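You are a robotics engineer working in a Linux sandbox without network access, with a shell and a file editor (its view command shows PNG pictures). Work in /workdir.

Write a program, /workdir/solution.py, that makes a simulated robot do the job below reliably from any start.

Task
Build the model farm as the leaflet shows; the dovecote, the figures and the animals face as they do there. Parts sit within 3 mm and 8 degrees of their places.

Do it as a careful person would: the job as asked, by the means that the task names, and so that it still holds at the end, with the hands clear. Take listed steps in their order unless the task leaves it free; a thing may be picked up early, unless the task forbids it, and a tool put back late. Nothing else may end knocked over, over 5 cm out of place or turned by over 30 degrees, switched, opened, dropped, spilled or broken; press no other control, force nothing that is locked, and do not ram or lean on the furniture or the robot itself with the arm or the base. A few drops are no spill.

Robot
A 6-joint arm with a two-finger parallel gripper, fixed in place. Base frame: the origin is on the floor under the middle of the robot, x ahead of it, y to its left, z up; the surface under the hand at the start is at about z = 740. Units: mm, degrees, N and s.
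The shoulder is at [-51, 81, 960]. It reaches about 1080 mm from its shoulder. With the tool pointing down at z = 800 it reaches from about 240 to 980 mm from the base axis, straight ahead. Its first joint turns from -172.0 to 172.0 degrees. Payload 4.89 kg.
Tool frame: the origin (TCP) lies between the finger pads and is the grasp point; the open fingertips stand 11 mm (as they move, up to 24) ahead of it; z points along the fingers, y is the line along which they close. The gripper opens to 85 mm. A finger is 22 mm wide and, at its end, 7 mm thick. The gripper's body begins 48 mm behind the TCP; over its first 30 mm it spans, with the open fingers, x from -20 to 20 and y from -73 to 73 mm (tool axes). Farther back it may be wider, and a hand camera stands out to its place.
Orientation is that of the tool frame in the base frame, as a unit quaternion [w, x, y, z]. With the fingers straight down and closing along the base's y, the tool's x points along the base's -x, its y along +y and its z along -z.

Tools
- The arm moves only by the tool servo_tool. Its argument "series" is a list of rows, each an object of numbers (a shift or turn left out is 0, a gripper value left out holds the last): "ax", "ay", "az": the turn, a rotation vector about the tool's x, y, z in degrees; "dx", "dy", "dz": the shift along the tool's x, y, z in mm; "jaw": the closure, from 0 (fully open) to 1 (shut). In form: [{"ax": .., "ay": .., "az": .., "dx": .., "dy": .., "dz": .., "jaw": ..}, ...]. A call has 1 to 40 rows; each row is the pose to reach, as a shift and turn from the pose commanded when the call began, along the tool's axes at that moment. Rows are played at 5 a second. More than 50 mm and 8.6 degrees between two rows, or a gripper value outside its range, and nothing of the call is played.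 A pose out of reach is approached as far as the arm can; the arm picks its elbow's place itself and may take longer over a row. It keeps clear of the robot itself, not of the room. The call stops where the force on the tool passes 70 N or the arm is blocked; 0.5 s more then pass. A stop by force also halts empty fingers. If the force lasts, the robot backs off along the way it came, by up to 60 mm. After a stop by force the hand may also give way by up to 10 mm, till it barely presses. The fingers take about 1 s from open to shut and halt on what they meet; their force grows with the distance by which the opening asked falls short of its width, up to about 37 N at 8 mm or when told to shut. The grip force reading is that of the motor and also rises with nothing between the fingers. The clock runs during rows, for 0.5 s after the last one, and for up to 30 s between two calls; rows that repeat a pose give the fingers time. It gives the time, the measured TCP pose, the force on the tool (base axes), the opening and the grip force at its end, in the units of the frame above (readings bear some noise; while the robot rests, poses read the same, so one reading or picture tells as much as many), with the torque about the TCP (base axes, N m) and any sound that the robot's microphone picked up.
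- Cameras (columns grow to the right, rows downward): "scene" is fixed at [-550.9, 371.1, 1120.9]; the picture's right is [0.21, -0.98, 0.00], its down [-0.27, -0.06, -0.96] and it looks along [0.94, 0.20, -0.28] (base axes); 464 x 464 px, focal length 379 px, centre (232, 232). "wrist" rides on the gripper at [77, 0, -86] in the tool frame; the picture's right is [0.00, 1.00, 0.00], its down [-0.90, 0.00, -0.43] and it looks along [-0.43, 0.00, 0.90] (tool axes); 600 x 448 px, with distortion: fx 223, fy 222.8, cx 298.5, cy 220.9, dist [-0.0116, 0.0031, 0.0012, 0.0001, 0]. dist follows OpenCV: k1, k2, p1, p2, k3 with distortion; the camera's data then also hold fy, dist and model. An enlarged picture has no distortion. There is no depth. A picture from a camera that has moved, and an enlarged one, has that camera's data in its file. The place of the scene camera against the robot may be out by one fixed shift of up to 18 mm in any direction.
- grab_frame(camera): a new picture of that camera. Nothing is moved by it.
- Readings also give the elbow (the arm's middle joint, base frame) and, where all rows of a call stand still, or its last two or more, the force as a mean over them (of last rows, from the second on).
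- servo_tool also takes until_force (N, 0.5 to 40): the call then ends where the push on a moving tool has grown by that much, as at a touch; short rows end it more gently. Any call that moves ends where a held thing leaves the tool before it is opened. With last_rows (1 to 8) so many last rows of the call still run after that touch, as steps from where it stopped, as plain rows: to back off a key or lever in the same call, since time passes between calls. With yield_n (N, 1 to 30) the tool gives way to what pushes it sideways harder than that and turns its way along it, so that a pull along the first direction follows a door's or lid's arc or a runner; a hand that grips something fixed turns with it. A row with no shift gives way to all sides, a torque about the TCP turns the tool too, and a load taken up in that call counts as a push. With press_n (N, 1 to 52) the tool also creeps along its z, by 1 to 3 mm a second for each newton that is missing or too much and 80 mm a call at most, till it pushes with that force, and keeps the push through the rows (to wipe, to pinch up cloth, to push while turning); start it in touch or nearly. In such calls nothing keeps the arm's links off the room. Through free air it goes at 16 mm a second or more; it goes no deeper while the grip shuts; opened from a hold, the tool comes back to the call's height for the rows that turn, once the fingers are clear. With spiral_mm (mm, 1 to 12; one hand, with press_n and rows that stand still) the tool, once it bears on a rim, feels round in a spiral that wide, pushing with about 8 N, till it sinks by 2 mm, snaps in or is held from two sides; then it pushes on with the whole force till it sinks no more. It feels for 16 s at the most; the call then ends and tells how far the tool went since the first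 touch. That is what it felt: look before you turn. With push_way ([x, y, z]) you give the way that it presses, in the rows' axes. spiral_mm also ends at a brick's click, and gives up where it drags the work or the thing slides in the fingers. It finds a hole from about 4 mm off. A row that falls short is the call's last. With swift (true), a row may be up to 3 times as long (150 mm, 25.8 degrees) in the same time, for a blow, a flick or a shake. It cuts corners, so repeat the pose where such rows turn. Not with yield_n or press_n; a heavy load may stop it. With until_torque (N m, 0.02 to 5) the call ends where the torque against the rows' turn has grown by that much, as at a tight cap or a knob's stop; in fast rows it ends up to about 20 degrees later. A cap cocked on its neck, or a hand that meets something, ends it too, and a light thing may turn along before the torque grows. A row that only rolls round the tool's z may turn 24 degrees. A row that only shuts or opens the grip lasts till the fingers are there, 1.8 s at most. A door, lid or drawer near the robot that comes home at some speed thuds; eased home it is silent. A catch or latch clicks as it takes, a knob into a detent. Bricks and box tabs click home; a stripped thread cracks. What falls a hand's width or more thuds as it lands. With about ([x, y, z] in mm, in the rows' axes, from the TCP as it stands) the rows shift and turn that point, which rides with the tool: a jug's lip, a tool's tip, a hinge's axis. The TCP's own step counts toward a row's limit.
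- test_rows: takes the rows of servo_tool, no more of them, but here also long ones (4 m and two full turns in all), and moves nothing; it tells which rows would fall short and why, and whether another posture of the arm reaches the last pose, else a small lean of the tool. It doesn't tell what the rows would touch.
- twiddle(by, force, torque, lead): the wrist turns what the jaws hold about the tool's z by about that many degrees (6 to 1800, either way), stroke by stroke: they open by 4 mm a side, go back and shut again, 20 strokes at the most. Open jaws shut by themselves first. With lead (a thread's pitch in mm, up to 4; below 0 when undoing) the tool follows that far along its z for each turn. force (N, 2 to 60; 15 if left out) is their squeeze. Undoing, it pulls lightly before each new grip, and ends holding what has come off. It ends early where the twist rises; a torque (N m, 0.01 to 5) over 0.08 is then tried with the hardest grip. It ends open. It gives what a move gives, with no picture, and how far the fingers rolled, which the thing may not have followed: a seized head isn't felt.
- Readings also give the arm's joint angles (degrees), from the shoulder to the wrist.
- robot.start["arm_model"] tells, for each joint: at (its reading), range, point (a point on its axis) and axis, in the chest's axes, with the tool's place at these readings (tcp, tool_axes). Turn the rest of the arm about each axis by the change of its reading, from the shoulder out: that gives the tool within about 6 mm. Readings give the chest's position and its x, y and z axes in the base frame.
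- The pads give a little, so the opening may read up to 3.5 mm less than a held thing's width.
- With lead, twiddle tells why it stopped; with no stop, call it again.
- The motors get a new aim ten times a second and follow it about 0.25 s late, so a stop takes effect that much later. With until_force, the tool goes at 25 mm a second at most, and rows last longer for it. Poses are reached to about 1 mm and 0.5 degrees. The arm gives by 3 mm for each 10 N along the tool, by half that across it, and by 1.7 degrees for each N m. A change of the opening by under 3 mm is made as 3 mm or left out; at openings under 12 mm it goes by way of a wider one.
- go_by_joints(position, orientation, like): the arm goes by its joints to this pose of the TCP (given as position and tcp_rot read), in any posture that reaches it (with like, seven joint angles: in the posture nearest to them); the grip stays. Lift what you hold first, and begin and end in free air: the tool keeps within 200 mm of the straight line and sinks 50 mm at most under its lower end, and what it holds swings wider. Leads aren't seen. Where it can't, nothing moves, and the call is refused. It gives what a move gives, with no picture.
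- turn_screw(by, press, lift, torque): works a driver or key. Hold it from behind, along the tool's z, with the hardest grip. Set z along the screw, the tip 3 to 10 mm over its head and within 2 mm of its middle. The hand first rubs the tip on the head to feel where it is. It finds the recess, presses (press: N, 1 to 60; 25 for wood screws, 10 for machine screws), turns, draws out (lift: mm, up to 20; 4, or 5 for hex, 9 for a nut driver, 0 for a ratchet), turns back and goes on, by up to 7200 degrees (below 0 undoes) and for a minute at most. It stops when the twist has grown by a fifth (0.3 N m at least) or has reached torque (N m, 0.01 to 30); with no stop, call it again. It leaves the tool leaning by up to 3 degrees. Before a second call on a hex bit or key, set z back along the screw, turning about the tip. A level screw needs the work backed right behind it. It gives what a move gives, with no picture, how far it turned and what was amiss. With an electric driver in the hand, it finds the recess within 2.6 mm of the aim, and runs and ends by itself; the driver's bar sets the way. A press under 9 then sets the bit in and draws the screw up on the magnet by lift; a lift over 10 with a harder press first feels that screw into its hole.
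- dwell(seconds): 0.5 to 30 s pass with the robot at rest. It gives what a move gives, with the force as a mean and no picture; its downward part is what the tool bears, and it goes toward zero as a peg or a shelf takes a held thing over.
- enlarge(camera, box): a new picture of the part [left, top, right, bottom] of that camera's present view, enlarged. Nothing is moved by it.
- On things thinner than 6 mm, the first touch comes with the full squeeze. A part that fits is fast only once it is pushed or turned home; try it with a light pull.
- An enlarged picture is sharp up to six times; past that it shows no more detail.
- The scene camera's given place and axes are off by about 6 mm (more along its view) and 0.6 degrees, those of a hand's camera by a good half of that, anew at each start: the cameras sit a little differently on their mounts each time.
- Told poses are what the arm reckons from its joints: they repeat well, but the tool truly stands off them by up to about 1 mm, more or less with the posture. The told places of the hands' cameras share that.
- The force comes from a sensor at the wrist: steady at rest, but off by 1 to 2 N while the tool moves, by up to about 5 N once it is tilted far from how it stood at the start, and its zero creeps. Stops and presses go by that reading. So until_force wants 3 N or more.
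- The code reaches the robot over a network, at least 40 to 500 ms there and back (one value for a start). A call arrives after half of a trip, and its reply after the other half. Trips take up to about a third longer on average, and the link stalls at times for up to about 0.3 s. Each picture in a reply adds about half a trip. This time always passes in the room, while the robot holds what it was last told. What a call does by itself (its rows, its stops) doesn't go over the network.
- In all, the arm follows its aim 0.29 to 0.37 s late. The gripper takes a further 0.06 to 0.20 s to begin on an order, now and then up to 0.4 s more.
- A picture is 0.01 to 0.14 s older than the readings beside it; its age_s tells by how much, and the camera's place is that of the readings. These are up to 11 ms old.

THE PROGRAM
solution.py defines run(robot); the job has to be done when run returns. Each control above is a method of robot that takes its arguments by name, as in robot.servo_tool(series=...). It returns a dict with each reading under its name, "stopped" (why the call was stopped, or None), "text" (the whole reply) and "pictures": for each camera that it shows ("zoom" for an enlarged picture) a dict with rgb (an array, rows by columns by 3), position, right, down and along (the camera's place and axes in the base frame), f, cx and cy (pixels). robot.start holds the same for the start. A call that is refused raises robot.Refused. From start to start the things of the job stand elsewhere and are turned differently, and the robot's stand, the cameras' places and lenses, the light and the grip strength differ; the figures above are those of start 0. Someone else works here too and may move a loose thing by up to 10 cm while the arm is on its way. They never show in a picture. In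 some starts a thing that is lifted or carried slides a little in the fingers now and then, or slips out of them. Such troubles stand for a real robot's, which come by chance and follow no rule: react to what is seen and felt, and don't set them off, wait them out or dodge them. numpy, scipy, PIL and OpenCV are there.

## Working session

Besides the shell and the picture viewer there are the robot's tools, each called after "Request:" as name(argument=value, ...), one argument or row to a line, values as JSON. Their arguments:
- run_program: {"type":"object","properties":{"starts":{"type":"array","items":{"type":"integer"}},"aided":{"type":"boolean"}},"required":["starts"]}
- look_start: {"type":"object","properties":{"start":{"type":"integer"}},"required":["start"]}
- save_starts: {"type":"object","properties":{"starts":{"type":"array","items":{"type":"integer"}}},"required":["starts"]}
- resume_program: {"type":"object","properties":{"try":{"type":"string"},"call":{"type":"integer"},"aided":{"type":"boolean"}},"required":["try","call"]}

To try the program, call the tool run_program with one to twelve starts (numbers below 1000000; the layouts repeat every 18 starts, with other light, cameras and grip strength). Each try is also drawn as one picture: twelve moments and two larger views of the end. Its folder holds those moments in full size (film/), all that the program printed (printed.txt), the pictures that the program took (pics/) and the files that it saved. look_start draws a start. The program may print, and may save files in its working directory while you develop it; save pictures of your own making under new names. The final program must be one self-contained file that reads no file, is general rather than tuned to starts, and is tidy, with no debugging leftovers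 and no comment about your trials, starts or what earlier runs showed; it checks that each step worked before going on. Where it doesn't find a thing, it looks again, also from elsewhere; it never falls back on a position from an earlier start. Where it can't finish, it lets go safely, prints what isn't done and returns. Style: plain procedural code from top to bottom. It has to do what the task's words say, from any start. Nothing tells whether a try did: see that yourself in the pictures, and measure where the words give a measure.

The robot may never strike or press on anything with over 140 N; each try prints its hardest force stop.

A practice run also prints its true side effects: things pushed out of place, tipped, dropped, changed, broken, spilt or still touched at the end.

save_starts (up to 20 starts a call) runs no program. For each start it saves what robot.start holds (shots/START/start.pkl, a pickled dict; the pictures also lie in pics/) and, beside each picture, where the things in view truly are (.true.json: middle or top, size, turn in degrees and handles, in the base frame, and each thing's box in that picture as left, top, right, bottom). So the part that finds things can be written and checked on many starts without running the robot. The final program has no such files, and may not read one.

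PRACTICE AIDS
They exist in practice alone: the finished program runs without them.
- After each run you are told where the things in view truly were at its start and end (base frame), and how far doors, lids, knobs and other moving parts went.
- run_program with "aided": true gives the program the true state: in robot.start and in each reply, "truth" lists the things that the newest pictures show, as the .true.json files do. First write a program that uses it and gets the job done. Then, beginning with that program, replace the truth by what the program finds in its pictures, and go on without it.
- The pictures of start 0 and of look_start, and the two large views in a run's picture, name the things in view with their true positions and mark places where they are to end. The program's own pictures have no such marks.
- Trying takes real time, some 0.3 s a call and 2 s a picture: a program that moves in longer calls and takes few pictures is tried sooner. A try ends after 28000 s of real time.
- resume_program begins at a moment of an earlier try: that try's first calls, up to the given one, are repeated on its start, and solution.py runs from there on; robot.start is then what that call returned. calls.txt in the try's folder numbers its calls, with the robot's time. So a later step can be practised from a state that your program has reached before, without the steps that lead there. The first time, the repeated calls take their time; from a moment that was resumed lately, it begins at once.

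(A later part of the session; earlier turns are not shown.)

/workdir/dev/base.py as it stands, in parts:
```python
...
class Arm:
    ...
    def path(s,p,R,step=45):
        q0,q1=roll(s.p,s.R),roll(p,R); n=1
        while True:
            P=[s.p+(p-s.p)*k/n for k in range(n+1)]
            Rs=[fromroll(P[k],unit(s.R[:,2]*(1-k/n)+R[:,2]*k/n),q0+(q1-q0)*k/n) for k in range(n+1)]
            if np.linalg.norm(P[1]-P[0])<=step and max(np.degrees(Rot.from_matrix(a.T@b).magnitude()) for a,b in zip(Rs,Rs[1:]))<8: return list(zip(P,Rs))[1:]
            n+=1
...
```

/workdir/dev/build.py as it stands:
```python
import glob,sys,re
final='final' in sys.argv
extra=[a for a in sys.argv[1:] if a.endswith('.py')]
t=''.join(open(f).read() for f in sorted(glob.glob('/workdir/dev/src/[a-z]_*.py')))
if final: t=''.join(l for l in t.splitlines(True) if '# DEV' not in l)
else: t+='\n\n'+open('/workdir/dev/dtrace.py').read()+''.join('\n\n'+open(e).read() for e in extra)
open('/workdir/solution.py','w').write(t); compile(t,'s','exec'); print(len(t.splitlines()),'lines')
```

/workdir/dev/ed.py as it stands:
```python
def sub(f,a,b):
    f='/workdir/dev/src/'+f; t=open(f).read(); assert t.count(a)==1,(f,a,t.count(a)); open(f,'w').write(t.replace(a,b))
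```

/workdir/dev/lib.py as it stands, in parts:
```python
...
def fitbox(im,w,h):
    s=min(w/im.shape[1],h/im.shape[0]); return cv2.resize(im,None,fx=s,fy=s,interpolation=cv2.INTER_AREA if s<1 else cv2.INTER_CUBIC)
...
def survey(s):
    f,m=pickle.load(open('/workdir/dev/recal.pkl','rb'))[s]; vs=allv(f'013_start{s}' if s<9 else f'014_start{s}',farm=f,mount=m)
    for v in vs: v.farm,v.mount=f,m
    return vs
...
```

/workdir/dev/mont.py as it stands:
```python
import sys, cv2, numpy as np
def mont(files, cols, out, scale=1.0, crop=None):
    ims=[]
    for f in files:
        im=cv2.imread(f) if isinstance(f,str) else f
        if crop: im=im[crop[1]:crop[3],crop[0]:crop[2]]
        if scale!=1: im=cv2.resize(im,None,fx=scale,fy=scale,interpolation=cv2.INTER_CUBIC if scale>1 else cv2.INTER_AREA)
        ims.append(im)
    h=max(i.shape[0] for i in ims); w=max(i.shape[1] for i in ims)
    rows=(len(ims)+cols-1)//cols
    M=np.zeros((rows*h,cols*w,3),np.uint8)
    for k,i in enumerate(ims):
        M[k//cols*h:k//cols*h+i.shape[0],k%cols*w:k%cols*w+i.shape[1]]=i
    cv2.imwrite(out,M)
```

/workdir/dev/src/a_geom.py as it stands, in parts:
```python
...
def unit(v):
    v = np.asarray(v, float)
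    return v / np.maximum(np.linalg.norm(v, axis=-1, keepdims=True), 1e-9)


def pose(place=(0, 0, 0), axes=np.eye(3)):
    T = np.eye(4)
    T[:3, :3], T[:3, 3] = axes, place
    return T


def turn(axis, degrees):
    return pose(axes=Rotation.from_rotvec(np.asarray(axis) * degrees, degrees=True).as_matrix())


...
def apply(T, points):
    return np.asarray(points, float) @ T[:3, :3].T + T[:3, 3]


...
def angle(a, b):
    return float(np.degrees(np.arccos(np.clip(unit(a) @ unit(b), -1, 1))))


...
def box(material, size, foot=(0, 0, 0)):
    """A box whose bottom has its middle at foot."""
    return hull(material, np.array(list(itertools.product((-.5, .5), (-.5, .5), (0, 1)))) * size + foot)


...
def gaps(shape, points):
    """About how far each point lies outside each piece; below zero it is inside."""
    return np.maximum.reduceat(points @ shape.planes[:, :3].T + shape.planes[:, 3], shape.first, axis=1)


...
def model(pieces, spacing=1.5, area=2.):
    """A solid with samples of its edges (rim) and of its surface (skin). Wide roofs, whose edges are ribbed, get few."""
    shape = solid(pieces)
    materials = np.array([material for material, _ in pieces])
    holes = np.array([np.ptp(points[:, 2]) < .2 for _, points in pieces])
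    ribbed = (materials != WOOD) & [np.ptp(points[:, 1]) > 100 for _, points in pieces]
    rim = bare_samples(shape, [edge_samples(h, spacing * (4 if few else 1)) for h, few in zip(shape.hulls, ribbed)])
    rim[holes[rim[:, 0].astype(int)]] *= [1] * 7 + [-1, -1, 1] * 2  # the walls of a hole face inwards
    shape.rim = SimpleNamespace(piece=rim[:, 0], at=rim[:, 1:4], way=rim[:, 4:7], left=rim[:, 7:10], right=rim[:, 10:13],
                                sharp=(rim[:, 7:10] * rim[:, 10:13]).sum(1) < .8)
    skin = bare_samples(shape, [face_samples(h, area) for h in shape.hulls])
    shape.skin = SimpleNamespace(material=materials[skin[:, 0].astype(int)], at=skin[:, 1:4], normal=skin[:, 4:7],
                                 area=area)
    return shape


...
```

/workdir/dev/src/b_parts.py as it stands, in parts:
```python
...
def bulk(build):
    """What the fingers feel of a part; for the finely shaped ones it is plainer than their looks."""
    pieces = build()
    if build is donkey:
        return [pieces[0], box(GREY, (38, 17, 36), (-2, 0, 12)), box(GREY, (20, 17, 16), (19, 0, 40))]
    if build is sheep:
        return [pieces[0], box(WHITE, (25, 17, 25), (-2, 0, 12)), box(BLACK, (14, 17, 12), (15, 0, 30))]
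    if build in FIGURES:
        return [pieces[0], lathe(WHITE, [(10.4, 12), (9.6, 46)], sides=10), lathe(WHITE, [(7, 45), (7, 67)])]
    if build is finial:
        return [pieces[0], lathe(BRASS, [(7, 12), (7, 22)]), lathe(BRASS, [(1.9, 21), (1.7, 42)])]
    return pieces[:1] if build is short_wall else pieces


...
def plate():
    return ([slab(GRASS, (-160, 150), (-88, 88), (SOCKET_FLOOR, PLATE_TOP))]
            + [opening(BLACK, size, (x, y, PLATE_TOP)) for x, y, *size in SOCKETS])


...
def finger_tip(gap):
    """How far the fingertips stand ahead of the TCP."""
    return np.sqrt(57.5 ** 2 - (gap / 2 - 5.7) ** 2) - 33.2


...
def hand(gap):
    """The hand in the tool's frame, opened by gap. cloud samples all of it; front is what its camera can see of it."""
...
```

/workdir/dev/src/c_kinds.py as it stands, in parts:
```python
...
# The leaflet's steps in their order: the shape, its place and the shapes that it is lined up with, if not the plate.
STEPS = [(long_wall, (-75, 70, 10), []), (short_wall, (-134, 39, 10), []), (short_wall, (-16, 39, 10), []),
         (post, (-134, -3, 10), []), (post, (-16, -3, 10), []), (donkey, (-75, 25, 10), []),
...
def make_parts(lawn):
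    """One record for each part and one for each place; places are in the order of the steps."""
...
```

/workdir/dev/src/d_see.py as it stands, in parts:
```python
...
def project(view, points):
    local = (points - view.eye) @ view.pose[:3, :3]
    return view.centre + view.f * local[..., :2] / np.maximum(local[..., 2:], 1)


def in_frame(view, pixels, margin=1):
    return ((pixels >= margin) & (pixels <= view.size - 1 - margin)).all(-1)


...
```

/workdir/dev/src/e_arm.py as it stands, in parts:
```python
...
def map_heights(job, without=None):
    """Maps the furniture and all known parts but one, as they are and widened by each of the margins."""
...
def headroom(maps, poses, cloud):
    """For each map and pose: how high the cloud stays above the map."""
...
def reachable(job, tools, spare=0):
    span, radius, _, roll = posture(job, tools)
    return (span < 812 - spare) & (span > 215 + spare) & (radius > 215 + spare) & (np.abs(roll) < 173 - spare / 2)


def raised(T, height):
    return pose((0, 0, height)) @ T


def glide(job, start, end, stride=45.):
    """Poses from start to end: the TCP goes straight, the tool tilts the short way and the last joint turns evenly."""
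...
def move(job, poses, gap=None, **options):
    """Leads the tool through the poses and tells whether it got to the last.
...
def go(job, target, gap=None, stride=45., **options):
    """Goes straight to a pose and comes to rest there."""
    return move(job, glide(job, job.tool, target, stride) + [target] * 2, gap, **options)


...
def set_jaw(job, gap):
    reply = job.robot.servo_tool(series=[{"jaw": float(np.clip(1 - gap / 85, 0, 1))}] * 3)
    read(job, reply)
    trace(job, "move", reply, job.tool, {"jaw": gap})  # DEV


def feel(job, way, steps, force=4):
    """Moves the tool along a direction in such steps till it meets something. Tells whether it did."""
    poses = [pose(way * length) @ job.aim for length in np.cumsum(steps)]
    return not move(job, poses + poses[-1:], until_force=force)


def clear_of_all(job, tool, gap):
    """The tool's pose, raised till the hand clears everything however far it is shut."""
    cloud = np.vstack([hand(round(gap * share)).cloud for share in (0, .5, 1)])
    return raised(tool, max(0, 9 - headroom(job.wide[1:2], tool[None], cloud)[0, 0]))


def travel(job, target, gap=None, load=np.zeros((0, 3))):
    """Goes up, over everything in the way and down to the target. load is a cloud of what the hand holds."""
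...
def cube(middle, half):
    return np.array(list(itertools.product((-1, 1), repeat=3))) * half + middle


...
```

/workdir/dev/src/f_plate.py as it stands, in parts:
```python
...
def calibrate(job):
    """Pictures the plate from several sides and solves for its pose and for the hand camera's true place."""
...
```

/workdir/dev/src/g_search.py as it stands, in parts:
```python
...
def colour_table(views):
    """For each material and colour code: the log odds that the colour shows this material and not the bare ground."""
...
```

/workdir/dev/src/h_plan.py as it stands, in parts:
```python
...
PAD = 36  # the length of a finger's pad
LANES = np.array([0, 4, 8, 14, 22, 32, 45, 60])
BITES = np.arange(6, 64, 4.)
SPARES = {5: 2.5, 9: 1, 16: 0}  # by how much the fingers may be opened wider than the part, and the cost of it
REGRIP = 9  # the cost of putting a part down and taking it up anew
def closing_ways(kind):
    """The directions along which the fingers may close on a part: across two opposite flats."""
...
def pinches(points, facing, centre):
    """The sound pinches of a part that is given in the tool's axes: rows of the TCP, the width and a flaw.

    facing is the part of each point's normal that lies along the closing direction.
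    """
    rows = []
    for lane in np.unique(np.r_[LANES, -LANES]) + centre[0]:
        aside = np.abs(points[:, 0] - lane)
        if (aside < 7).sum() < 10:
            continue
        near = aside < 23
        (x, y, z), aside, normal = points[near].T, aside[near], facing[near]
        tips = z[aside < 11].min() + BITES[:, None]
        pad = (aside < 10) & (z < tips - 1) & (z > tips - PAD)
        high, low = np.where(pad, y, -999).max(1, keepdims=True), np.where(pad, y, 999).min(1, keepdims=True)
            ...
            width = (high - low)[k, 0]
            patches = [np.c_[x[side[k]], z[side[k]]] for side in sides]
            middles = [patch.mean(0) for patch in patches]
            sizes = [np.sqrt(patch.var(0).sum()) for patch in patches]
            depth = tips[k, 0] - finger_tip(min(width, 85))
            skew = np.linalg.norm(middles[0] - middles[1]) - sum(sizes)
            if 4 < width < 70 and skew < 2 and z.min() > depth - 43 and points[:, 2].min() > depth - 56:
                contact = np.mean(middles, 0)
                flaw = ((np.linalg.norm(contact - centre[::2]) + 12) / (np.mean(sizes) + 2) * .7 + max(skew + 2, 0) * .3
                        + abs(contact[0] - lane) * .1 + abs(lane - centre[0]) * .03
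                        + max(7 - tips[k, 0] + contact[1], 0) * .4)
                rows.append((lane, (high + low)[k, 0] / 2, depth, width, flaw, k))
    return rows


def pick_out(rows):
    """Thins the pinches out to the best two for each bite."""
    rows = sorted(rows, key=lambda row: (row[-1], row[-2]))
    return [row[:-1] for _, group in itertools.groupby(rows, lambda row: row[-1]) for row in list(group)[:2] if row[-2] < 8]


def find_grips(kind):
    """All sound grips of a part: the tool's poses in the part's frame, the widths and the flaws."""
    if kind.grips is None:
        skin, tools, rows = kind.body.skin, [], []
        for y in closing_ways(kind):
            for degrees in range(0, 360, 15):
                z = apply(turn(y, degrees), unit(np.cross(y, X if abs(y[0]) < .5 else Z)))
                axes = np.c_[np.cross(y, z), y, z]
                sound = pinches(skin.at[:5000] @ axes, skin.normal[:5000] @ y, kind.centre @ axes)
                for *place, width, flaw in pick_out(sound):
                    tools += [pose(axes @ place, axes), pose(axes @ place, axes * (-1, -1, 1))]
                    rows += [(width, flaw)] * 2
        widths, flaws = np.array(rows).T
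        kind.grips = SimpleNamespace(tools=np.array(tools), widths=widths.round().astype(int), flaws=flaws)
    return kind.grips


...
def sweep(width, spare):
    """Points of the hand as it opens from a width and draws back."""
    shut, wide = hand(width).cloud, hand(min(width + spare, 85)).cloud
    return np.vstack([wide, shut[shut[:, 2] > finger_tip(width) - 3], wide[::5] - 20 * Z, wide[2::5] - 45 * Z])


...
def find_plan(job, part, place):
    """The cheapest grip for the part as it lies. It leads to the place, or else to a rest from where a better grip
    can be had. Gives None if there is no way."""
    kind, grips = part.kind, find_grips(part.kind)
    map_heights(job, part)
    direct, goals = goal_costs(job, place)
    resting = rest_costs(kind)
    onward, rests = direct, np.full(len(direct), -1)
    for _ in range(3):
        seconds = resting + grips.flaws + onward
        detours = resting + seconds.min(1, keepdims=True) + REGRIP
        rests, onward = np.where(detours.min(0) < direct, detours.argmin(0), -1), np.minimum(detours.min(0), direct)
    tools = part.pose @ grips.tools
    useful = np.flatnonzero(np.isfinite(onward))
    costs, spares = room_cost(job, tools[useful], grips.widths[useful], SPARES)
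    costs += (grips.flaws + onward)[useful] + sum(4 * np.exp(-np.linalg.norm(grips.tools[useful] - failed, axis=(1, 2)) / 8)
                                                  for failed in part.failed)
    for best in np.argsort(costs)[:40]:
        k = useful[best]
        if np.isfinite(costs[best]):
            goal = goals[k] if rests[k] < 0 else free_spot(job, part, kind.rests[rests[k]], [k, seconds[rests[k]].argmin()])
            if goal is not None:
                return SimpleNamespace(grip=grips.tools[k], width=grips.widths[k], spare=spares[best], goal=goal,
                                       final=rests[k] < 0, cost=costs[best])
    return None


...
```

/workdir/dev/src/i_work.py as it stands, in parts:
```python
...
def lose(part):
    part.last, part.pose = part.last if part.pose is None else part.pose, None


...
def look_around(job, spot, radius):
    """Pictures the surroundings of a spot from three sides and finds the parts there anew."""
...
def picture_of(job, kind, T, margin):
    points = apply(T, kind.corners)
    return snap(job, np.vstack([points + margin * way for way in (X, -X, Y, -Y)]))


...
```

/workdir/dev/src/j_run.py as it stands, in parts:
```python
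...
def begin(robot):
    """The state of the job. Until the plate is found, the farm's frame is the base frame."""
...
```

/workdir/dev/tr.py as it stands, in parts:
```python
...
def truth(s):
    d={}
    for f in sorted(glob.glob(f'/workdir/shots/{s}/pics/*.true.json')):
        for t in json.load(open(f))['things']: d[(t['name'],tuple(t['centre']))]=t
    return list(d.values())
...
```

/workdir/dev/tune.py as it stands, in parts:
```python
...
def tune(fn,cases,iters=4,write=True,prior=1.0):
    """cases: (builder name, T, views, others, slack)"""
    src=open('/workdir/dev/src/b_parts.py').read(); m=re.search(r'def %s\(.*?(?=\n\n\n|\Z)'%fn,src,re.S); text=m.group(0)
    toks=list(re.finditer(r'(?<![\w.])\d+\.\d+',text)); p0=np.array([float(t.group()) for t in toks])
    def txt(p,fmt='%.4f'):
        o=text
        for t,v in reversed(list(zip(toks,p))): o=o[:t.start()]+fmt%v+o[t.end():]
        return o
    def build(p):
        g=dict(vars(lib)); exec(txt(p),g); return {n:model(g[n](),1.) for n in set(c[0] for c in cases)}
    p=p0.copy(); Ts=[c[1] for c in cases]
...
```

```bash
cd /workdir/dev; cat > t6.py <<'E'
from lib import *
parts,places=make_parts(model(plate(),area=1e4))
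for s in range(18):
    out=[]
    for p,T in zip(parts,pickle.load(open(f'ref/poses{s}.pkl','rb'))):
        k=p.kind
        inslot=any(np.linalg.norm(T[:2,3]-sl)<3 for sl in k.slots) and angle(T[:3,2],Z)<3
        if not inslot:
            c=apply(T,k.centre); d=-T[2,:3]
            out.append(f"{k.name}({c[0]:.0f},{c[1]:.0f},{c[2]:.0f}) t{angle(T[:3,2],Z):.0f}"+(f" dn{d.round(1)}" if angle(T[:3,2],Z)>3 else '')+f" y{np.degrees(np.arctan2(T[1,0],T[0,0])):.0f}")
    print(s,'; '.join(out))
E
python t6.py
```

```text
0 short wall(-472,-60,-5) t90 dn[ 1. -0.  0.] y-78; short wall(-476,131,-5) t90 dn[1. 0. 0.] y26; donkey(-111,-144,27) t0 y48; beam(-81,-219,3) t20 dn[-0.1  0.3 -0.9] y164; barn roof(-271,-154,16) t0 y55; canopy(372,-130,34) t56 dn[-0.   0.8 -0.6] y163; dovecote loft(200,-150,27) t0 y-0; dovecote roof(285,-155,20) t0 y180; finial(138,-133,17) t0 y-81
1 short wall(-418,-40,38) t0 y-162; beam(-42,-209,6) t0 y177; barn roof(-261,-117,16) t0 y-67; canopy(402,-225,-0) t145 dn[ 0.  -0.6  0.8] y19; dovecote loft(226,-114,27) t0 y177; dovecote roof(285,-202,21) t0 y-137; finial(26,-159,17) t0 y-101; shepherd(298,-124,28) t0 y33
2 short wall(-295,-38,38) t0 y-72; beam(-40,-217,4) t158 dn[ 0.1 -0.4  0.9] y-165; barn roof(-305,-120,17) t0 y-180; canopy(352,-102,15) t78 dn[-0.3  0.9 -0.2] y78; dovecote loft(200,-150,27) t0 y-0; dovecote roof(285,-155,21) t0 y-0; finial(71,-144,17) t0 y-26
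3 short wall(-415,-31,38) t0 y70; donkey(-194,-105,27) t0 y100; beam(-74,-230,-3) t90 dn[ 0.  1. -0.] y-2; barn roof(-381,-148,17) t0 y28; canopy(411,-154,30) t18 dn[-0.1  0.3 -1. ] y84; dovecote loft(200,-150,27) t0 y-0; dovecote roof(285,-155,20) t0 y0; finial(-103,-138,17) t0 y87
4 short wall(-477,98,-6) t90 dn[-1.  0.  0.] y157; short wall(-471,-64,-6) t90 dn[-1.  0.  0.] y144; beam(-80,-201,6) t180 dn[-0.  0.  1.] y-22; barn roof(-282,-101,17) t0 y-33; canopy(404,-190,10) t80 dn[ 0.  -1.  -0.2] y-38; dovecote loft(200,-150,27) t0 y-0; dovecote roof(285,-155,21) t0 y-90; finial(6,-115,17) t0 y-27
5 short wall(-418,-4,38) t0 y179; donkey(-211,-78,27) t0 y42; beam(-33,-155,5) t177 dn[ 0.  -0.1  1. ] y-157; barn roof(-362,-116,16) t0 y-12; canopy(386,-189,10) t79 dn[ 0.   1.  -0.2] y27; dovecote loft(200,-150,27) t0 y-0; dovecote roof(285,-155,20) t0 y90; finial(72,-168,17) t0 y135
6 short wall(-423,78,38) t0 y174; donkey(-200,-160,27) t0 y-81; beam(41,-185,6) t0 y158; barn roof(-337,-125,17) t0 y118; canopy(346,-223,4) t78 dn[ 0.5 -0.9 -0.2] y-106; dovecote loft(200,-150,27) t0 y-0; dovecote roof(285,-155,20) t0 y-90; finial(25,-123,17) t0 y2
7 short wall(-468,75,-6) t90 dn[-1.  0.  0.] y117; beam(-117,-172,6) t0 y172; barn roof(-283,-122,16) t0 y-107; canopy(358,-196,10) t80 dn[-0.   1.  -0.2] y134; dovecote loft(200,-150,27) t0 y-0; dovecote roof(281,-201,20) t0 y-145; finial(144,-152,17) t0 y-139; sheep(301,-121,20) t0 y49
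8 short wall(-484,32,-5) t90 dn[ 1. -0. -0.] y-126; short wall(-423,-52,38) t0 y50; beam(-35,-165,6) t0 y13; barn roof(-269,-114,16) t0 y-175; canopy(131,-218,7) t94 dn[-0.4  0.9  0.1] y127; dovecote loft(200,-150,27) t0 y0; dovecote roof(285,-155,20) t0 y-90; finial(193,-204,17) t0 y66
9 short wall(-469,46,-6) t90 dn[-1. -0. -0.] y-15; short wall(-470,-59,7) t90 dn[-0. -1. -0.] y-86; beam(-16,-226,-6) t0 y178; barn roof(-270,-97,17) t1 y147; canopy(445,-29,-1) t145 dn[ 0.  -0.6  0.8] y-57; dovecote loft(200,-150,27) t0 y0; dovecote roof(285,-183,20) t0 y-27; finial(171,8,17) t0 y-46
10 short wall(-396,-54,37) t0 y-15; beam(50,-204,6) t0 y173; barn roof(-263,-152,16) t0 y123; canopy(472,-197,-2) t80 dn[-0.   1.  -0.2] y85; dovecote loft(200,-150,27) t0 y-0; dovecote roof(285,-155,20) t0 y-180; finial(33,-119,17) t0 y132
11 short wall(-474,-125,-6) t90 dn[-1. -0.  0.] y-126; short wall(-298,-53,39) t0 y178; donkey(-105,-170,27) t0 y57; beam(-186,-171,6) t0 y87; barn roof(-302,-164,16) t0 y162; canopy(452,-207,-1) t145 dn[-0.  -0.6  0.8] y-96; dovecote loft(200,-150,27) t0 y-0; dovecote roof(285,-155,20) t0 y-180; finial(-19,-164,17) t0 y-168
12 short wall(-415,-94,39) t0 y39; donkey(-160,-125,27) t0 y170; beam(-51,-199,6) t0 y153; barn roof(-302,-163,16) t0 y6; canopy(428,-189,-1) t145 dn[-0.   0.6  0.8] y-92; dovecote loft(200,-150,27) t0 y-0; dovecote roof(285,-155,20) t0 y0; finial(137,-161,17) t0 y-79
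13 short wall(-420,-80,38) t0 y129; short wall(-325,-63,38) t0 y0; donkey(-183,-114,27) t0 y88; beam(28,-185,5) t180 dn[-0. -0.  1.] y173; barn roof(-307,-174,16) t0 y-5; canopy(394,-203,10) t77 dn[ 0.  -1.  -0.2] y-56; dovecote loft(200,-150,27) t0 y0; dovecote roof(285,-155,20) t0 y-180; finial(-152,-198,17) t0 y-147
14 short wall(-422,-100,39) t0 y-153; donkey(-340,-237,-3) t91 dn[-0.  1.  0.] y179; beam(-31,-163,5) t180 dn[-0.  0.  1.] y16; barn roof(-305,-120,17) t0 y-180; canopy(458,-223,-1) t145 dn[0.  0.6 0.8] y-67; dovecote loft(200,-150,27) t0 y0; dovecote roof(285,-154,20) t0 y-180; finial(75,-131,18) t0 y-17
15 short wall(-353,-46,38) t0 y-104; beam(-210,-127,6) t0 y-91; barn roof(-343,-154,16) t0 y102; canopy(420,-38,31) t0 y-101; dovecote loft(200,-150,27) t0 y-0; dovecote roof(285,-155,20) t0 y-90; finial(102,-215,5) t0 y66
16 short wall(-418,-65,38) t0 y100; beam(-121,-238,-5) t180 dn[ 0. -0.  1.] y-178; barn roof(-244,-97,17) t0 y78; canopy(416,-220,-1) t145 dn[-0.  -0.6  0.8] y26; dovecote loft(200,-150,27) t0 y0; dovecote roof(285,-155,20) t0 y-90; finial(51,-136,17) t0 y-41
17 donkey(35,-168,28) t1 y134; beam(-136,-179,6) t0 y93; barn roof(-381,-165,16) t0 y-67; canopy(147,-235,-1) t79 dn[ 0.  -1.  -0.2] y142; dovecote loft(200,-150,28) t0 y-0; dovecote roof(284,-155,21) t0 y-180; finial(-51,-218,5) t0 y-76
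```

```bash
cd /workdir/dev; cat > t7.py <<'E'
from lib import *
parts,places=make_parts(model(plate(),area=1e4))
ims=[]
for s,i in ((2,10),(9,10),(9,6),(14,5),(0,10),(3,10)):
    vs=survey(s)[6:]; T=pickle.load(open(f'ref/poses{s}.pkl','rb'))[i]; k=parts[i].kind; c=apply(T,k.centre)
    vs=[v for v in vs if in_frame(v,project(v,c),60)]; v=min(vs,key=lambda v:np.linalg.norm(v.eye-c))
    p=project(v,cube(c,(85,70,20))); a=np.maximum(p.min(0),0).astype(int); b=p.max(0).astype(int)
    ims.append(fitbox(v.rgb[a[1]:b[1],a[0]:b[0],::-1][::-1,::-1].copy(),520,400))
mont(ims,3,'m1.png')
E
python t7.py; python - <<'E'
import json
for t in json.load(open('/workdir/start0/pics/000_scene.true.json')) if __import__('os').path.exists('/workdir/start0/pics/000_scene.true.json') else []: print(t)
E
cat tr.py | head -30
```

```text
import json,glob,numpy as np
def truth(s):
    d={}
    for f in sorted(glob.glob(f'/workdir/shots/{s}/pics/*.true.json')):
        for t in json.load(open(f))['things']: d[(t['name'],tuple(t['centre']))]=t
    return list(d.values())
def W(c): return np.array([(c[0]-c[1])*.70711,(c[0]+c[1])*.70711,c[2]-752])
def origin(s):
    for t in truth(s):
        if t['name']=='long barn wall': w=W(t['centre']); return np.array([round((w[0]+275+10)/50)*50-10,round((w[1]-80-5)/50)*50+5,0])
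if __name__=='__main__':
  for s in range(18):
    o=origin(s); out=[]
    for t in truth(s):
        p=W(t['centre'])-o; y=(t['yaw']+45+180)%360-180; n=t['name'].replace('barn ','').replace('model ','').replace('dovecote ','d').split()[-1] if 'wall' not in t['name'] else t['name'][:2]
        if abs(y)<3 and t['tilt']==0 and n in('lo','post','dfoot','cypress','well','dloft','droof'): continue
        out.append(f"{n}({p[0]:.0f},{p[1]:.0f},{t['foot_top_z'][0]-752:.0f}..{t['foot_top_z'][1]-752:.0f},y{y:.0f}"+(f",t{t['tilt']})" if t['tilt'] else ')'))
    print(s,o[:2],' '.join(out))
```

View /workdir/dev/m1.png

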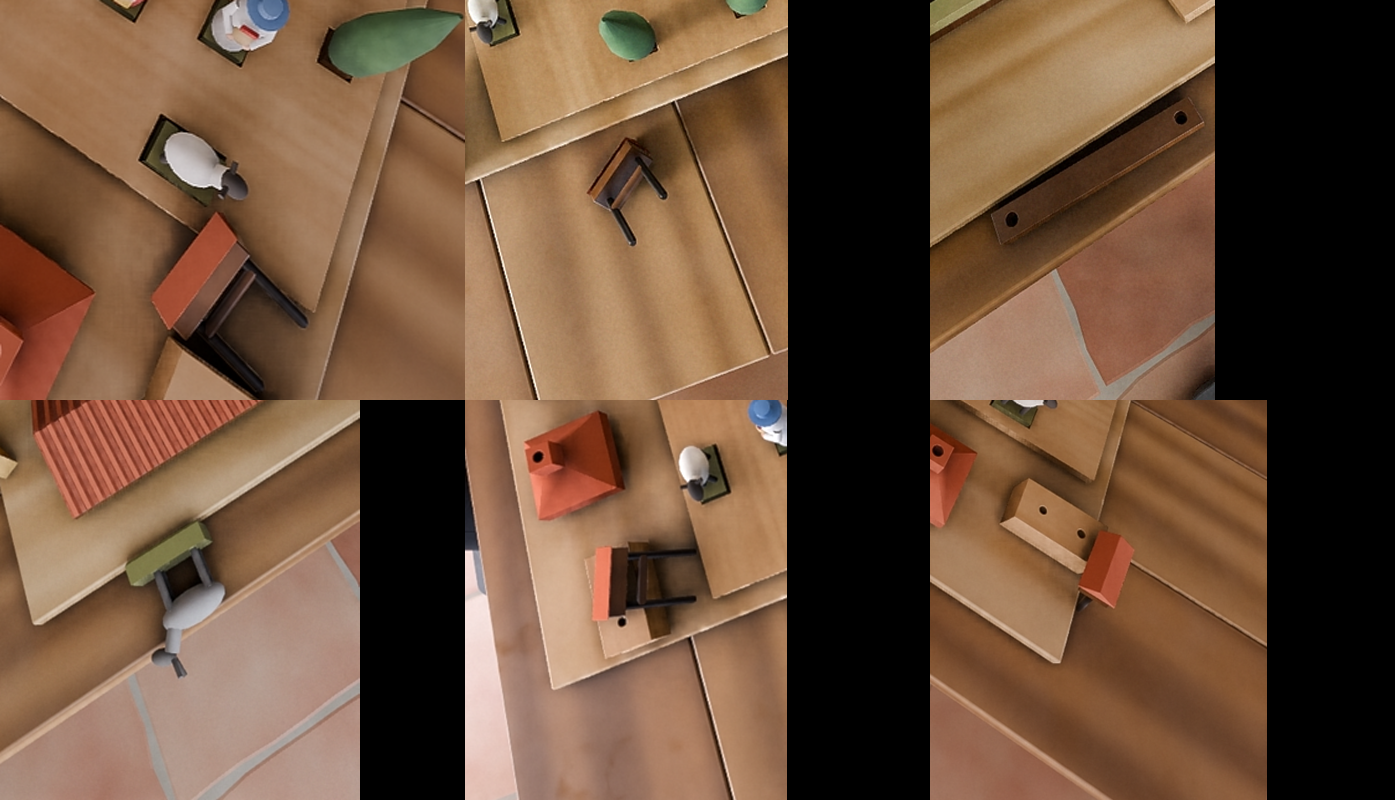

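```bash
cd /workdir/dev; cat > e1.py <<'E'
from ed import sub
sub('c_kinds.py','''STEPS = [(long_wall, (-75, 70, 10), []), (short_wall, (-134, 39, 10), []), (short_wall, (-16, 39, 10), []),''',
'''STEPS = [(short_wall, (-134, 39, 10), []), (short_wall, (-16, 39, 10), []), (long_wall, (-75, 70, 10), []),''')
sub('b_parts.py','''    if build is donkey:
        return [pieces[0], box(GREY, (38, 17, 36), (-2, 0, 12)), box(GREY, (20, 17, 16), (19, 0, 40))]
    if build is sheep:
        return [pieces[0], box(WHITE, (25, 17, 25), (-2, 0, 12)), box(BLACK, (14, 17, 12), (15, 0, 30))]
''','''    if build is donkey:
        return [pieces[0], box(GREY, (38, 17, 36), (-2, 0, 12)), box(GREY, (20, 17, 16), (19, 0, 40))]
    if build is sheep:
        return [pieces[0], box(WHITE, (25, 17, 25), (-2, 0, 12)), box(BLACK, (14, 17, 12), (15, 0, 30))]
''')
sub('h_plan.py','''LANES = np.array([0, 4, 8, 14, 22, 32, 45, 60])
BITES = np.arange(6, 64, 4.)''','''LANES = np.array([0, 3, 7, 11, 15, 19, 24, 32, 45, 60])
BITES = np.array([5.5, 7.5, 9.5, 12, 15, 18, 21, 25, 29, 34, 40, 47, 55, 63])''')
sub('h_plan.py','''                flaw = ((np.linalg.norm(contact - centre[::2]) + 12) / (np.mean(sizes) + 2) * .7 + max(skew + 2, 0) * .3
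                        + abs(contact[0] - lane) * .1 + abs(lane - centre[0]) * .03
                        + max(7 - tips[k, 0] + contact[1], 0) * .4)
                rows.append((lane, (high + low)[k, 0] / 2, depth, width, flaw, k))
    return rows


def pick_out(rows):
    """Thins the pinches out to the best two for each bite."""
    rows = sorted(rows, key=lambda row: (row[-1], row[-2]))
    return [row[:-1] for _, group in itertools.groupby(rows, lambda row: row[-1]) for row in list(group)[:2] if row[-2] < 8]
''','''                flaw = ((np.linalg.norm(contact - centre[::2]) + 12) / (np.mean(sizes) + 2) * .7 + max(skew + 2, 0) * .3
                        + abs(contact[0] - lane) * .1 + abs(lane - centre[0]) * .03
                        + max(7 - tips[k, 0] + contact[1], 0) * .4)
                group = k, round((lane - centre[0]) / 16)
                if flaw < best.get(group, [11])[-1]:
                    best[group] = lane, (high + low)[k, 0] / 2, depth, width, flaw
    return best.values()


def holds(kind, way):
    """The pieces of a part that may be pinched along a direction, as sets of their numbers."""
    if kind.build in (donkey, sheep) and way[1] == 0:
        return [[0]]
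    return [range(len(kind.body.hulls))] + [[0], [1]] * int(kind.build is canopy and way[0] == 1)
''')
sub('h_plan.py','''    rows = []
    for lane in np.unique''','''    best = {}
    for lane in np.unique''')
sub('h_plan.py','''        for y in closing_ways(kind):
            for degrees in range(0, 360, 15):
                z = apply(turn(y, degrees), unit(np.cross(y, X if abs(y[0]) < .5 else Z)))
                axes = np.c_[np.cross(y, z), y, z]
                sound = pinches(skin.at[:5000] @ axes, skin.normal[:5000] @ y, kind.centre @ axes)
                for *place, width, flaw in pick_out(sound):
                    tools += [pose(axes @ place, axes), pose(axes @ place, axes * (-1, -1, 1))]
                    rows += [(width, flaw)] * 2
''','''        for y, pieces in [(way, pieces) for way in closing_ways(kind) for pieces in holds(kind, way)]:
            points, normals, mine = skin.at[:5000], skin.normal[:5000], np.isin(skin.piece[:5000], pieces)
            for degrees in range(0, 360, 15):
                z = apply(turn(y, degrees), unit(np.cross(y, X if abs(y[0]) < .5 else Z)))
                axes = np.c_[np.cross(y, z), y, z]
                for *place, width, flaw in pinches(points[mine] @ axes, normals[mine] @ y, kind.centre @ axes):
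                    rest = points[~mine][:600] @ axes - place
                    if all((gaps(hand(round(width) + spare).front, rest) > 1).all() for spare in (0, 8, 16)):
                        tools += [pose(axes @ place, axes), pose(axes @ place, axes * (-1, -1, 1))]
                        rows += [(width, flaw)] * 2
''')
sub('a_geom.py','''    shape.skin = SimpleNamespace(material=materials[skin[:, 0].astype(int)], at=skin[:, 1:4], normal=skin[:, 4:7],
                                 area=area)''','''    shape.skin = SimpleNamespace(piece=skin[:, 0], material=materials[skin[:, 0].astype(int)], at=skin[:, 1:4],
                                 normal=skin[:, 4:7])''')
sub('h_plan.py','''    onward, rests = direct, np.full(len(direct), -1)
    for _ in range(3):
        seconds = resting + grips.flaws + onward
        detours = resting + seconds.min(1, keepdims=True) + REGRIP
''','''    onward = direct = direct + grips.flaws
    for _ in range(3):
        seconds = resting + onward
        detours = resting + .6 * grips.flaws + seconds.min(1, keepdims=True) + REGRIP
''')
sub('h_plan.py','''    costs += (grips.flaws + onward)[useful] + sum(''','''    costs += onward[useful] + sum(''')
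E
python e1.py; grep -n "\.area" src/*.py
python - <<'E'
import pickle
for s in range(18):
    f=f'/workdir/dev/ref/poses{s}.pkl'; P=list(pickle.load(open(f,'rb'))); P=[P[1],P[2],P[0]]+P[3:]; pickle.dump(P,open(f,'wb'))
E
(python t5.py v 1 0 2 3 > p_a.out 2>&1 &) ; python t5.py 4 7 9 14 16 > p_b.out 2>&1; sleep 15; head -24 p_a.out; grep -v " c[0-8]\.[0-9]" p_a.out | tail -n +5;  cat p_b.out
```

```text
src/a_geom.py:167:    count = max(1, round(h.area / area))
1 41s
   short wall c0.7 w38+16 at[ 0.  0. 43.] pick lean0@0 cam0 put lean0@0 cam180 2.6s
   short wall c0.7 w12+16 at[ 0.  0. 44.] pick lean0@0 cam-72 put lean0@0 cam-90 0.3s
   long wall c0.7 w12+16 at[ 0.  0. 44.] pick lean0@0 cam180 put lean0@0 cam180 2.1s
   post c2.0 w14+16 at[ 0. 11. 42.] pick lean0@0 cam180 put lean0@0 cam-90 1.7s
   post c2.0 w14+16 at[11.  0. 42.] pick lean0@0 cam-0 put lean0@0 cam-90 0.3s
   donkey c7.5 w17+16 at[16.  0. 71.] pick lean0@0 cam-180 put lean0@0 cam180 3.0s
   beam c2.9 w18+16 at[ 0.  0. 31.] pick lean0@0 cam-3 put lean0@0 cam180 2.0s
   barn roof c3.1 w18+16 at[ 0.  0. 57.] pick lean0@0 cam-67 put lean0@0 cam0 3.3s
   well c5.8 w38+16 at[-7.  0. 42.] pick lean15@180 cam180 put lean15@-180 cam180 2.3s
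   dovecote foot c2.8 w48+16 at[ 0. -4. 45.] pick lean15@-90 cam90 put lean15@-90 cam90 2.5s
   canopy c28.7 w37+16 at[ 0. 24. 30.] pick lean40@-71 cam109 put lean25@-0 cam-0 REST[  -7. -165.] t80 1.8s
   canopy c11.0 w40+16 at[ 0. 17. 65.] pick lean35@180 cam-0 put lean45@-90 cam-90 0.1s
   dovecote loft c1.1 w48+16 at[-0. -0. 37.] pick lean0@0 cam-3 put lean0@0 cam180 2.6s
   dovecote roof c2.8 w56+16 at[ 0.  0. 33.] pick lean0@0 cam-47 put lean0@0 cam90 1.9s
   finial c4.4 w14+16 at[-0.  0. 41.] pick lean0@0 cam-56 put lean0@0 cam90 1.3s
   cypress c12.0 w23+16 at[ 6. -0. 71.] pick lean15@-179 cam1 put lean15@180 cam-0 3.5s
   cypress c7.9 w24+16 at[-2. -6. 50.] pick lean30@-105 cam-105 put lean30@-15 cam-15 0.4s
   sheep NONE
   shepherd c1.7 w20+16 at[ 0.  0. 44.] pick lean0@0 cam-57 put lean0@0 cam-90 2.4s
   flower seller c4.3 w14+16 at[-0.  0. 73.] pick lean0@0 cam-108 put lean0@0 cam-108 2.4s
   hen keeper c3.3 w19+16 at[ 0.  0. 44.] pick lean0@0 cam-36 put lean0@0 cam-36 2.4s
0 7s
   short wall c15.5 w38+16 at[-21.   0.  49.] pick lean45@163 cam-17 put lean45@-180 cam180 0.2s
   sheep NONE
0 7s
   short wall c15.5 w38+16 at[-21.   0.  49.] pick lean45@163 cam-17 put lean45@-180 cam180 0.2s
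   short wall c24.9 w38+16 at[-23.   0.  26.] pick lean0@0 cam-27 put lean0@0 cam60 REST[-356.  -83.] t90 0.2s
   short wall c13.5 w38+16 at[-23.   0.  51.] pick lean45@-120 cam-120 put lean45@-0 cam180 0.2s
   sheep NONE
2 7s
   canopy NONE
   sheep NONE
3 7s
   beam c33.2 w12+9 at[ -4. -29.   6.] pick lean30@178 cam-2 put lean60@150 cam150 REST[ -72. -160.] t90 0.4s
   beam c9.4 w18+16 at[-9.  0. -7.] pick lean45@60 cam-120 put lean45@-0 cam0 0.4s
   sheep NONE
4 42s
   short wall c16.6 w38+16 at[23.  0. 47.] pick lean30@164 cam164 put lean60@-0 cam180
   short wall c13.3 w38+16 at[23.  0. 45.] pick lean45@165 cam-15 put lean45@-0 cam0
   canopy c11.0 w40+16 at[ 0. 17. 65.] pick lean35@-128 cam-128 put lean45@-90 cam90
   sheep NONE
7 7s
   short wall c13.3 w38+16 at[23.  0. 45.] pick lean45@-161 cam19 put lean45@-0 cam0
   canopy c12.3 w40+16 at[  0. -22.  60.] pick lean20@-136 cam-136 put lean60@-90 cam90
   sheep NONE
9 7s
   short wall c13.3 w38+16 at[23.  0. 45.] pick lean45@-170 cam10 put lean45@-0 cam0
   short wall c9.6 w12+16 at[ 0. 16. 43.] pick lean45@-176 cam4 put lean45@-90 cam-90
   beam NONE
   canopy c35.7 w32+16 at[ 0. 21. 13.] pick lean10@-147 cam-147 put lean55@-30 cam150 REST[  37. -186.] t80
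   canopy c11.0 w40+16 at[ 0. 17. 65.] pick lean35@150 cam150 put lean45@-90 cam90
   sheep NONE
14 7s
   donkey c66.4 w48+16 at[  0. -21.  13.] pick lean14@89 cam-91 put lean14@180 cam-0 REST[-201. -139.] t91
   donkey c51.2 w12+9 at[ 40. -19.   6.] pick lean60@-90 cam89 put lean30@22 cam33 REST[-188. -142.] t95
   donkey c25.8 w18+16 at[ 8.  0. 33.] pick lean50@-60 cam120 put lean45@-0 cam0 REST[-176. -140.] t0
   canopy c37.3 w5+16 at[18.  0. 10.] pick lean54@-97 cam-37 put lean50@-30 cam150 REST[  63. -187.] t85
   canopy c16.3 w17+16 at[29.  0. 39.] pick lean25@150 cam150 put lean60@-0 cam180
   sheep NONE
16 7s
   beam c18.9 w18+5 at[-10.   0. -20.] pick lean45@2 cam-178 put lean45@180 cam0
   canopy c29.1 w37+16 at[ 0. 24. 30.] pick lean40@-64 cam-64 put lean25@-0 cam180 REST[  18. -165.] t80
   canopy c11.4 w40+16 at[ 0. 14. 68.] pick lean50@180 cam-0 put lean30@-90 cam-90
   sheep NONE
```

```bash
cd /workdir/dev; cat x_probe.py; grep -v "^  mv\|snap\|choose\|search" ../runs/016_start2/trace.txt | tail -60; python - <<'E'
import tr
for t in tr.truth(2):
    if any(w in t['name'] for w in ('donkey','canopy','finial','roof','cypress','well')): print(t)
E
```

```text
def run(robot):
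    job = begin(robot); calibrate(job); job.colours = colour_table(job.plate_views)
    survey(job, (-140, -40))
    f = open("probe.txt", "w")
    P = {donkey: [(90, 0, -10, (52, 47, 43, 36, 22)), (90, 0, 30, (57, 53, 49, 44, 36)), (90, 0, 5, (53, 49)), (0, 0, 0, (53, 49, 44))],
         sheep: [(90, 0, -8, (42, 39, 35, 28, 17)), (90, 0, 24, (43, 39, 34, 28)), (0, 0, 0, (40, 35))],
         shepherd: [(0, 0, 0, (66, 60, 54, 48, 42, 30, 16)), (90, 0, 0, (66, 60, 54, 48, 42, 30, 16)), (45, 0, 0, (60, 48, 30))],
         hen_keeper: [(0, 0, 0, (66, 60, 48, 30)), (90, 0, 0, (66, 60, 48, 30)), (45, 0, 0, (60, 48, 30))],
         cypress: [(90, 0, 0, (105, 95, 85, 75, 65, 55, 46)), (45, 0, 0, (85, 65, 46))],
         finial: [(0, 0, 0, (38, 33, 29, 24, 18)), (45, 0, 0, (18,))]}
    for build, sets in P.items():
        part = [p for p in job.parts if p.kind.build is build][-1]
        for a, _, lane, tips in sets:
            y = apply(turn(Z, a), X); x = np.cross(y, -Z)
            axes = np.c_[x, y, -Z]
            if (part.pose[:3, :3] @ x) @ (-Y - .1 * X) < 0: axes = axes * (-1, -1, 1)
            gap = 66 if (build in (donkey, sheep) and a == 0) else 38
            first = True
            for zt in tips:
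                at = np.array([lane, 0, zt + 23.5]) + (X * (5 if build is donkey else 3) if gap > 50 else 0)
                tool = part.pose @ pose(at, axes)
                if first:
                    map_heights(job); travel(job, clear_of_all(job, tool, gap), gap); first = False
                ok = move(job, glide(job, job.tool, tool, 5) + [tool] * 2, until_force=5)
                set_jaw(job, 0)
                print(build.__name__, "axis", a, "lane", lane, "tip", zt, ok, "width", job.gap, job.force, file=f, flush=True)
                set_jaw(job, gap)
            move(job, glide(job, job.tool, raised(job.tool, 70), 15))
[9s real 14 cpu 5] plate 0.79 [0.5700444579124451, 0.42984747886657715]
[26s real 37 cpu 6] calibrated [ 1.79 -0.53 -0.34 -0.07  0.02  0.07 -0.78  2.63 -5.53  0.04 -0.31 -0.11 -0.09] 790 0.09
{'name': 'clay donkey', 'centre': [415.0, 525.0, 780.0], 'size': [53.0, 18.0, 56.0], 'yaw': -45.0, 'tilt': 0, 'foot_top_z': [752.0, 808.0]}
{'name': 'barn roof', 'centre': [262.0, 495.0, 779.0], 'size': [150.0, 106.0, 54.0], 'yaw': -45.0, 'tilt': 0, 'foot_top_z': [752.0, 806.0]}
{'name': 'dovecote roof', 'centre': [654.0, 53.0, 775.0], 'size': [56.0, 56.0, 47.0], 'yaw': -45.0, 'tilt': 0, 'foot_top_z': [752.0, 799.0], 'box': [365, 248, 402, 274]}
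{'name': 'brass finial', 'centre': [510.0, 212.0, 773.0], 'size': [14.0, 14.0, 42.0], 'yaw': 131.0, 'tilt': 0, 'foot_top_z': [752.0, 794.0], 'box': [482, 195, 503, 206]}
{'name': 'model cypress', 'centre': [884.0, 156.0, 807.0], 'size': [25.0, 25.0, 110.0], 'yaw': -45.0, 'tilt': 0, 'foot_top_z': [752.0, 862.0]}
{'name': 'model cypress', 'centre': [834.0, 106.0, 807.0], 'size': [25.0, 25.0, 110.0], 'yaw': -45.0, 'tilt': 0, 'foot_top_z': [752.0, 862.0], 'box': [390, 323, 405, 350]}
{'name': 'model well', 'centre': [820.0, 198.0, 768.0], 'size': [38.0, 38.0, 32.0], 'yaw': -45.0, 'tilt': 0, 'foot_top_z': [752.0, 784.0]}
{'name': 'well canopy', 'centre': [748.0, 32.0, 764.0], 'size': [40.0, 22.0, 57.0], 'yaw': 33.0, 'tilt': 78, 'foot_top_z': [742.0, 786.0], 'box': [359, 287, 384, 308]}
```

```bash
cd /workdir/dev; cat ../runs/016_start2/probe.txt | cut -c1-90
```

```text
donkey axis 90 lane -10 tip 52 True width 0.0 [-0.57 -0.1  -0.01]
donkey axis 90 lane -10 tip 47 True width 16.8 [-0.28  0.03  0.64]
donkey axis 90 lane -10 tip 43 True width 17.2 [-0.24  0.41  0.17]
donkey axis 90 lane -10 tip 36 True width 16.8 [-0.95  0.76  0.82]
donkey axis 90 lane -10 tip 22 True width 16.8 [-0.66 -0.64  0.14]
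donkey axis 90 lane 30 tip 57 True width 0.0 [-0.38  0.28  0.68]
donkey axis 90 lane 30 tip 53 True width 16.8 [-0.11  0.27 -0.29]
donkey axis 90 lane 30 tip 49 True width 17.2 [-0.57  0.4   0.67]
donkey axis 90 lane 30 tip 44 True width 17.2 [-0.57  0.26  0.79]
donkey axis 90 lane 30 tip 36 True width 16.8 [-0.47 -0.11  0.68]
donkey axis 90 lane 5 tip 53 True width 16.8 [-0.58  0.21  0.29]
donkey axis 90 lane 5 tip 49 True width 16.8 [-0.39 -0.05  0.24]
donkey axis 0 lane 0 tip 53 True width 0.0 [ 6.38 -0.55 10.1 ]
donkey axis 0 lane 0 tip 49 False width 32.4 [-1.68 -0.93 11.01]
donkey axis 0 lane 0 tip 44 False width 48.4 [-1.05 -0.15  0.33]
sheep axis 90 lane -8 tip 42 True width 0.0 [0.03 0.34 0.32]
sheep axis 90 lane -8 tip 39 True width 0.0 [-1.08 -0.3   3.  ]
sheep axis 90 lane -8 tip 35 True width 17.2 [-0.43  0.49  0.16]
sheep axis 90 lane -8 tip 28 True width 16.8 [-0.06  0.01  0.6 ]
sheep axis 90 lane -8 tip 17 True width 17.2 [-0.83  0.89  0.7 ]
sheep axis 90 lane 24 tip 43 True width 0.0 [-0.85 -0.01  0.43]
sheep axis 90 lane 24 tip 39 True width 16.8 [-0.47  0.16  0.44]
sheep axis 90 lane 24 tip 34 True width 16.8 [-0.96  0.23 -0.51]
sheep axis 90 lane 24 tip 28 True width 17.2 [ 0.27 -1.79  7.16]
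sheep axis 0 lane 0 tip 40 True width 0.0 [ 3.08 -0.17  5.15]
sheep axis 0 lane 0 tip 35 True width 33.6 [-0.34  0.11  0.66]
shepherd axis 0 lane 0 tip 66 True width 14.0 [-0.14  0.54  0.33]
shepherd axis 0 lane 0 tip 60 True width 14.0 [-0.32  0.04  0.43]
shepherd axis 0 lane 0 tip 54 True width 14.0 [-0.08 -0.08 -0.1 ]
shepherd axis 0 lane 0 tip 48 True width 14.0 [-0.74 -0.31  1.64]
shepherd axis 0 lane 0 tip 42 True width 19.2 [-0.82 -0.3   0.27]
shepherd axis 0 lane 0 tip 30 True width 19.6 [-1.    0.19  0.91]
shepherd axis 0 lane 0 tip 16 False width 20.4 [-0.96  0.13  0.36]
shepherd axis 90 lane 0 tip 66 True width 0.0 [-0.51 -0.59  3.25]
shepherd axis 90 lane 0 tip 60 True width 14.0 [-0.12 -0.02  0.02]
shepherd axis 90 lane 0 tip 54 True width 14.0 [-0.3  -0.11 -0.12]
shepherd axis 90 lane 0 tip 48 True width 14.0 [-0.47  0.55  1.86]
shepherd axis 90 lane 0 tip 42 True width 18.4 [-0.93  0.3   0.25]
shepherd axis 90 lane 0 tip 30 True width 18.8 [-0.8   0.49  0.  ]
shepherd axis 90 lane 0 tip 16 True width 19.6 [-0.7  -0.42  0.13]
shepherd axis 45 lane 0 tip 60 True width 14.0 [-0.18 -0.14  0.56]
shepherd axis 45 lane 0 tip 48 True width 14.0 [-0.55 -0.6   2.57]
shepherd axis 45 lane 0 tip 30 True width 19.6 [-0.09  0.13 -0.04]
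hen_keeper axis 0 lane 0 tip 66 True width 0.0 [ 0.4  -0.06  3.01]
hen_keeper axis 0 lane 0 tip 60 True width 14.0 [-0.39  0.18  0.61]
hen_keeper axis 0 lane 0 tip 48 True width 14.0 [-0.05 -0.19  1.37]
hen_keeper axis 0 lane 0 tip 30 True width 19.6 [-0.11  0.47  0.61]
hen_keeper axis 90 lane 0 tip 66 True width 14.0 [-0.19  0.05  0.37]
hen_keeper axis 90 lane 0 tip 60 True width 14.0 [-0.44 -0.11  0.15]
hen_keeper axis 90 lane 0 tip 48 True width 14.0 [-0.78  0.09  1.48]
hen_keeper axis 90 lane 0 tip 30 True width 18.8 [-0.44  0.31  0.24]
hen_keeper axis 45 lane 0 tip 60 True width 14.0 [-0.58  0.09  0.15]
hen_keeper axis 45 lane 0 tip 48 True width 14.0 [-0.57  0.1   2.49]
hen_keeper axis 45 lane 0 tip 30 True width 19.6 [-0.57  0.5  -0.46]
cypress axis 90 lane 0 tip 105 True width 4.4 [-0.25 -0.06  0.33]
cypress axis 90 lane 0 tip 95 True width 9.2 [-0.4   0.65  0.09]
cypress axis 90 lane 0 tip 85 True width 15.2 [-0.46  0.32 -0.12]
cypress axis 90 lane 0 tip 75 True width 18.4 [-0.23  0.23  0.44]
cypress axis 90 lane 0 tip 65 True width 20.8 [-0.2   0.54 -0.1 ]
cypress axis 90 lane 0 tip 55 True width 23.2 [-0.33 -0.22 -0.18]
cypress axis 90 lane 0 tip 46 True width 24.8 [-0.36 -0.45  0.59]
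cypress axis 45 lane 0 tip 85 True width 14.4 [ 0.22  0.18 -0.33]
cypress axis 45 lane 0 tip 65 True width 20.0 [-0.1   0.23  0.09]
cypress axis 45 lane 0 tip 46 True width 24.0 [-0.53  0.49  0.07]
finial axis 0 lane 0 tip 38 True width 1.6 [-0.19  0.13  0.58]
finial axis 0 lane 0 tip 33 True width 3.2 [-0.05 -0.54 -0.07]
finial axis 0 lane 0 tip 29 True width 3.6 [-0.42 -0.16  0.11]
finial axis 0 lane 0 tip 24 True width 3.6 [-0.16  0.05  2.51]
finial axis 0 lane 0 tip 18 True width 14.0 [0.02 0.01 0.24]
finial axis 45 lane 0 tip 18 True width 13.6 [-0.11  0.36  0.22]
```

```bash
cd /workdir/dev; cat > x_probe.py <<'E'
def run(robot):
    job = begin(robot); calibrate(job); job.colours = colour_table(job.plate_views)
    survey(job, (-140, -40))
    f = open("probe.txt", "w")
    for build, zs in ((donkey, (20, 27, 34, 40, 46, 52)), (sheep, (20, 25, 30, 35, 39))):
        part = [p for p in job.parts if p.kind.build is build][-1]
        map_heights(job, part)
        for zc in zs:
            cands = []
            for lean in (75, 60, 50):
                for side in (-1, 1):
                    for flip in (1, -1):
                        z = apply(turn(X, side * lean), -Z); y = X * flip; x = np.cross(y, z); up = x * np.sign(x[2])
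                        corner = np.array([3, -np.sign(z[1]) * 4.5, zc])
                        cands.append(part.pose @ pose(corner - 11 * up - z * finger_tip(42), np.c_[x, y, z]))
            cands = np.array(cands)
            ok = reachable(job, cands, 6) & reachable(job, raised(cands, 70)) & (headroom(job.wide, cands, sweep(50, 16))[0] > 2)
            if not ok.any():
                print(build.__name__, zc, "no room", file=f, flush=True); continue
            tool = cands[ok.argmax()]; back = tool @ pose(-40 * Z)
            if np.linalg.norm(job.tool[:3, 3] - back[:3, 3]) > 20 or angle(job.tool[:3, 0], back[:3, 0]) > 20:
                map_heights(job); travel(job, clear_of_all(job, back, 70), 70); map_heights(job, part)
            there = move(job, glide(job, job.tool, back, 8) + glide(job, back, tool, 5) + [tool] * 2, until_force=5)
            set_jaw(job, 0)
            print(build.__name__, "corner z", zc, "lean", round(angle(tool[:3, 2], -Z)), there, "width", job.gap, job.force, file=f, flush=True)
            picture_of(job, part.kind, part.pose, 10)
            set_jaw(job, 70)
            move(job, glide(job, job.tool, back, 10) + [back])
        map_heights(job); go(job, clear_of_all(job, job.tool, 85))
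    # drag
    part = [p for p in job.parts if p.kind.build is beam][-1]
    top = apply(part.pose, (0, 0, 6)) + 6 * Z
    way = part.pose[:3, 1] * np.sign(part.pose[1, 1])
    tool = pose(top + Z * (finger_tip(0) + 6), np.c_[way, np.cross(-Z, way), -Z])
    if not reachable(job, tool, 10): tool = tool @ turn(Z, 180)
    travel(job, tool, 0)
    feel(job, -Z, [.7] * 16, 3)
    print("touch", job.tool[:3, 3] - tool[:3, 3], job.force, file=f)
    start = job.tool
    move(job, [pose(way * d) @ start for d in (0, 0, 3, 6, 9, 12, 15, 15, 15)], press_n=6)
    print("dragged", job.tool[:3, 3] - start[:3, 3], job.force, file=f)
    go(job, raised(job.tool, 60))
    old = part.pose; lose(part); look_around(job, top, 100)
    print("beam moved", part.pose[:3, 3] - old[:3, 3], file=f, flush=True)
E
python build.py x_probe.py
```

```text
1718 lines
```

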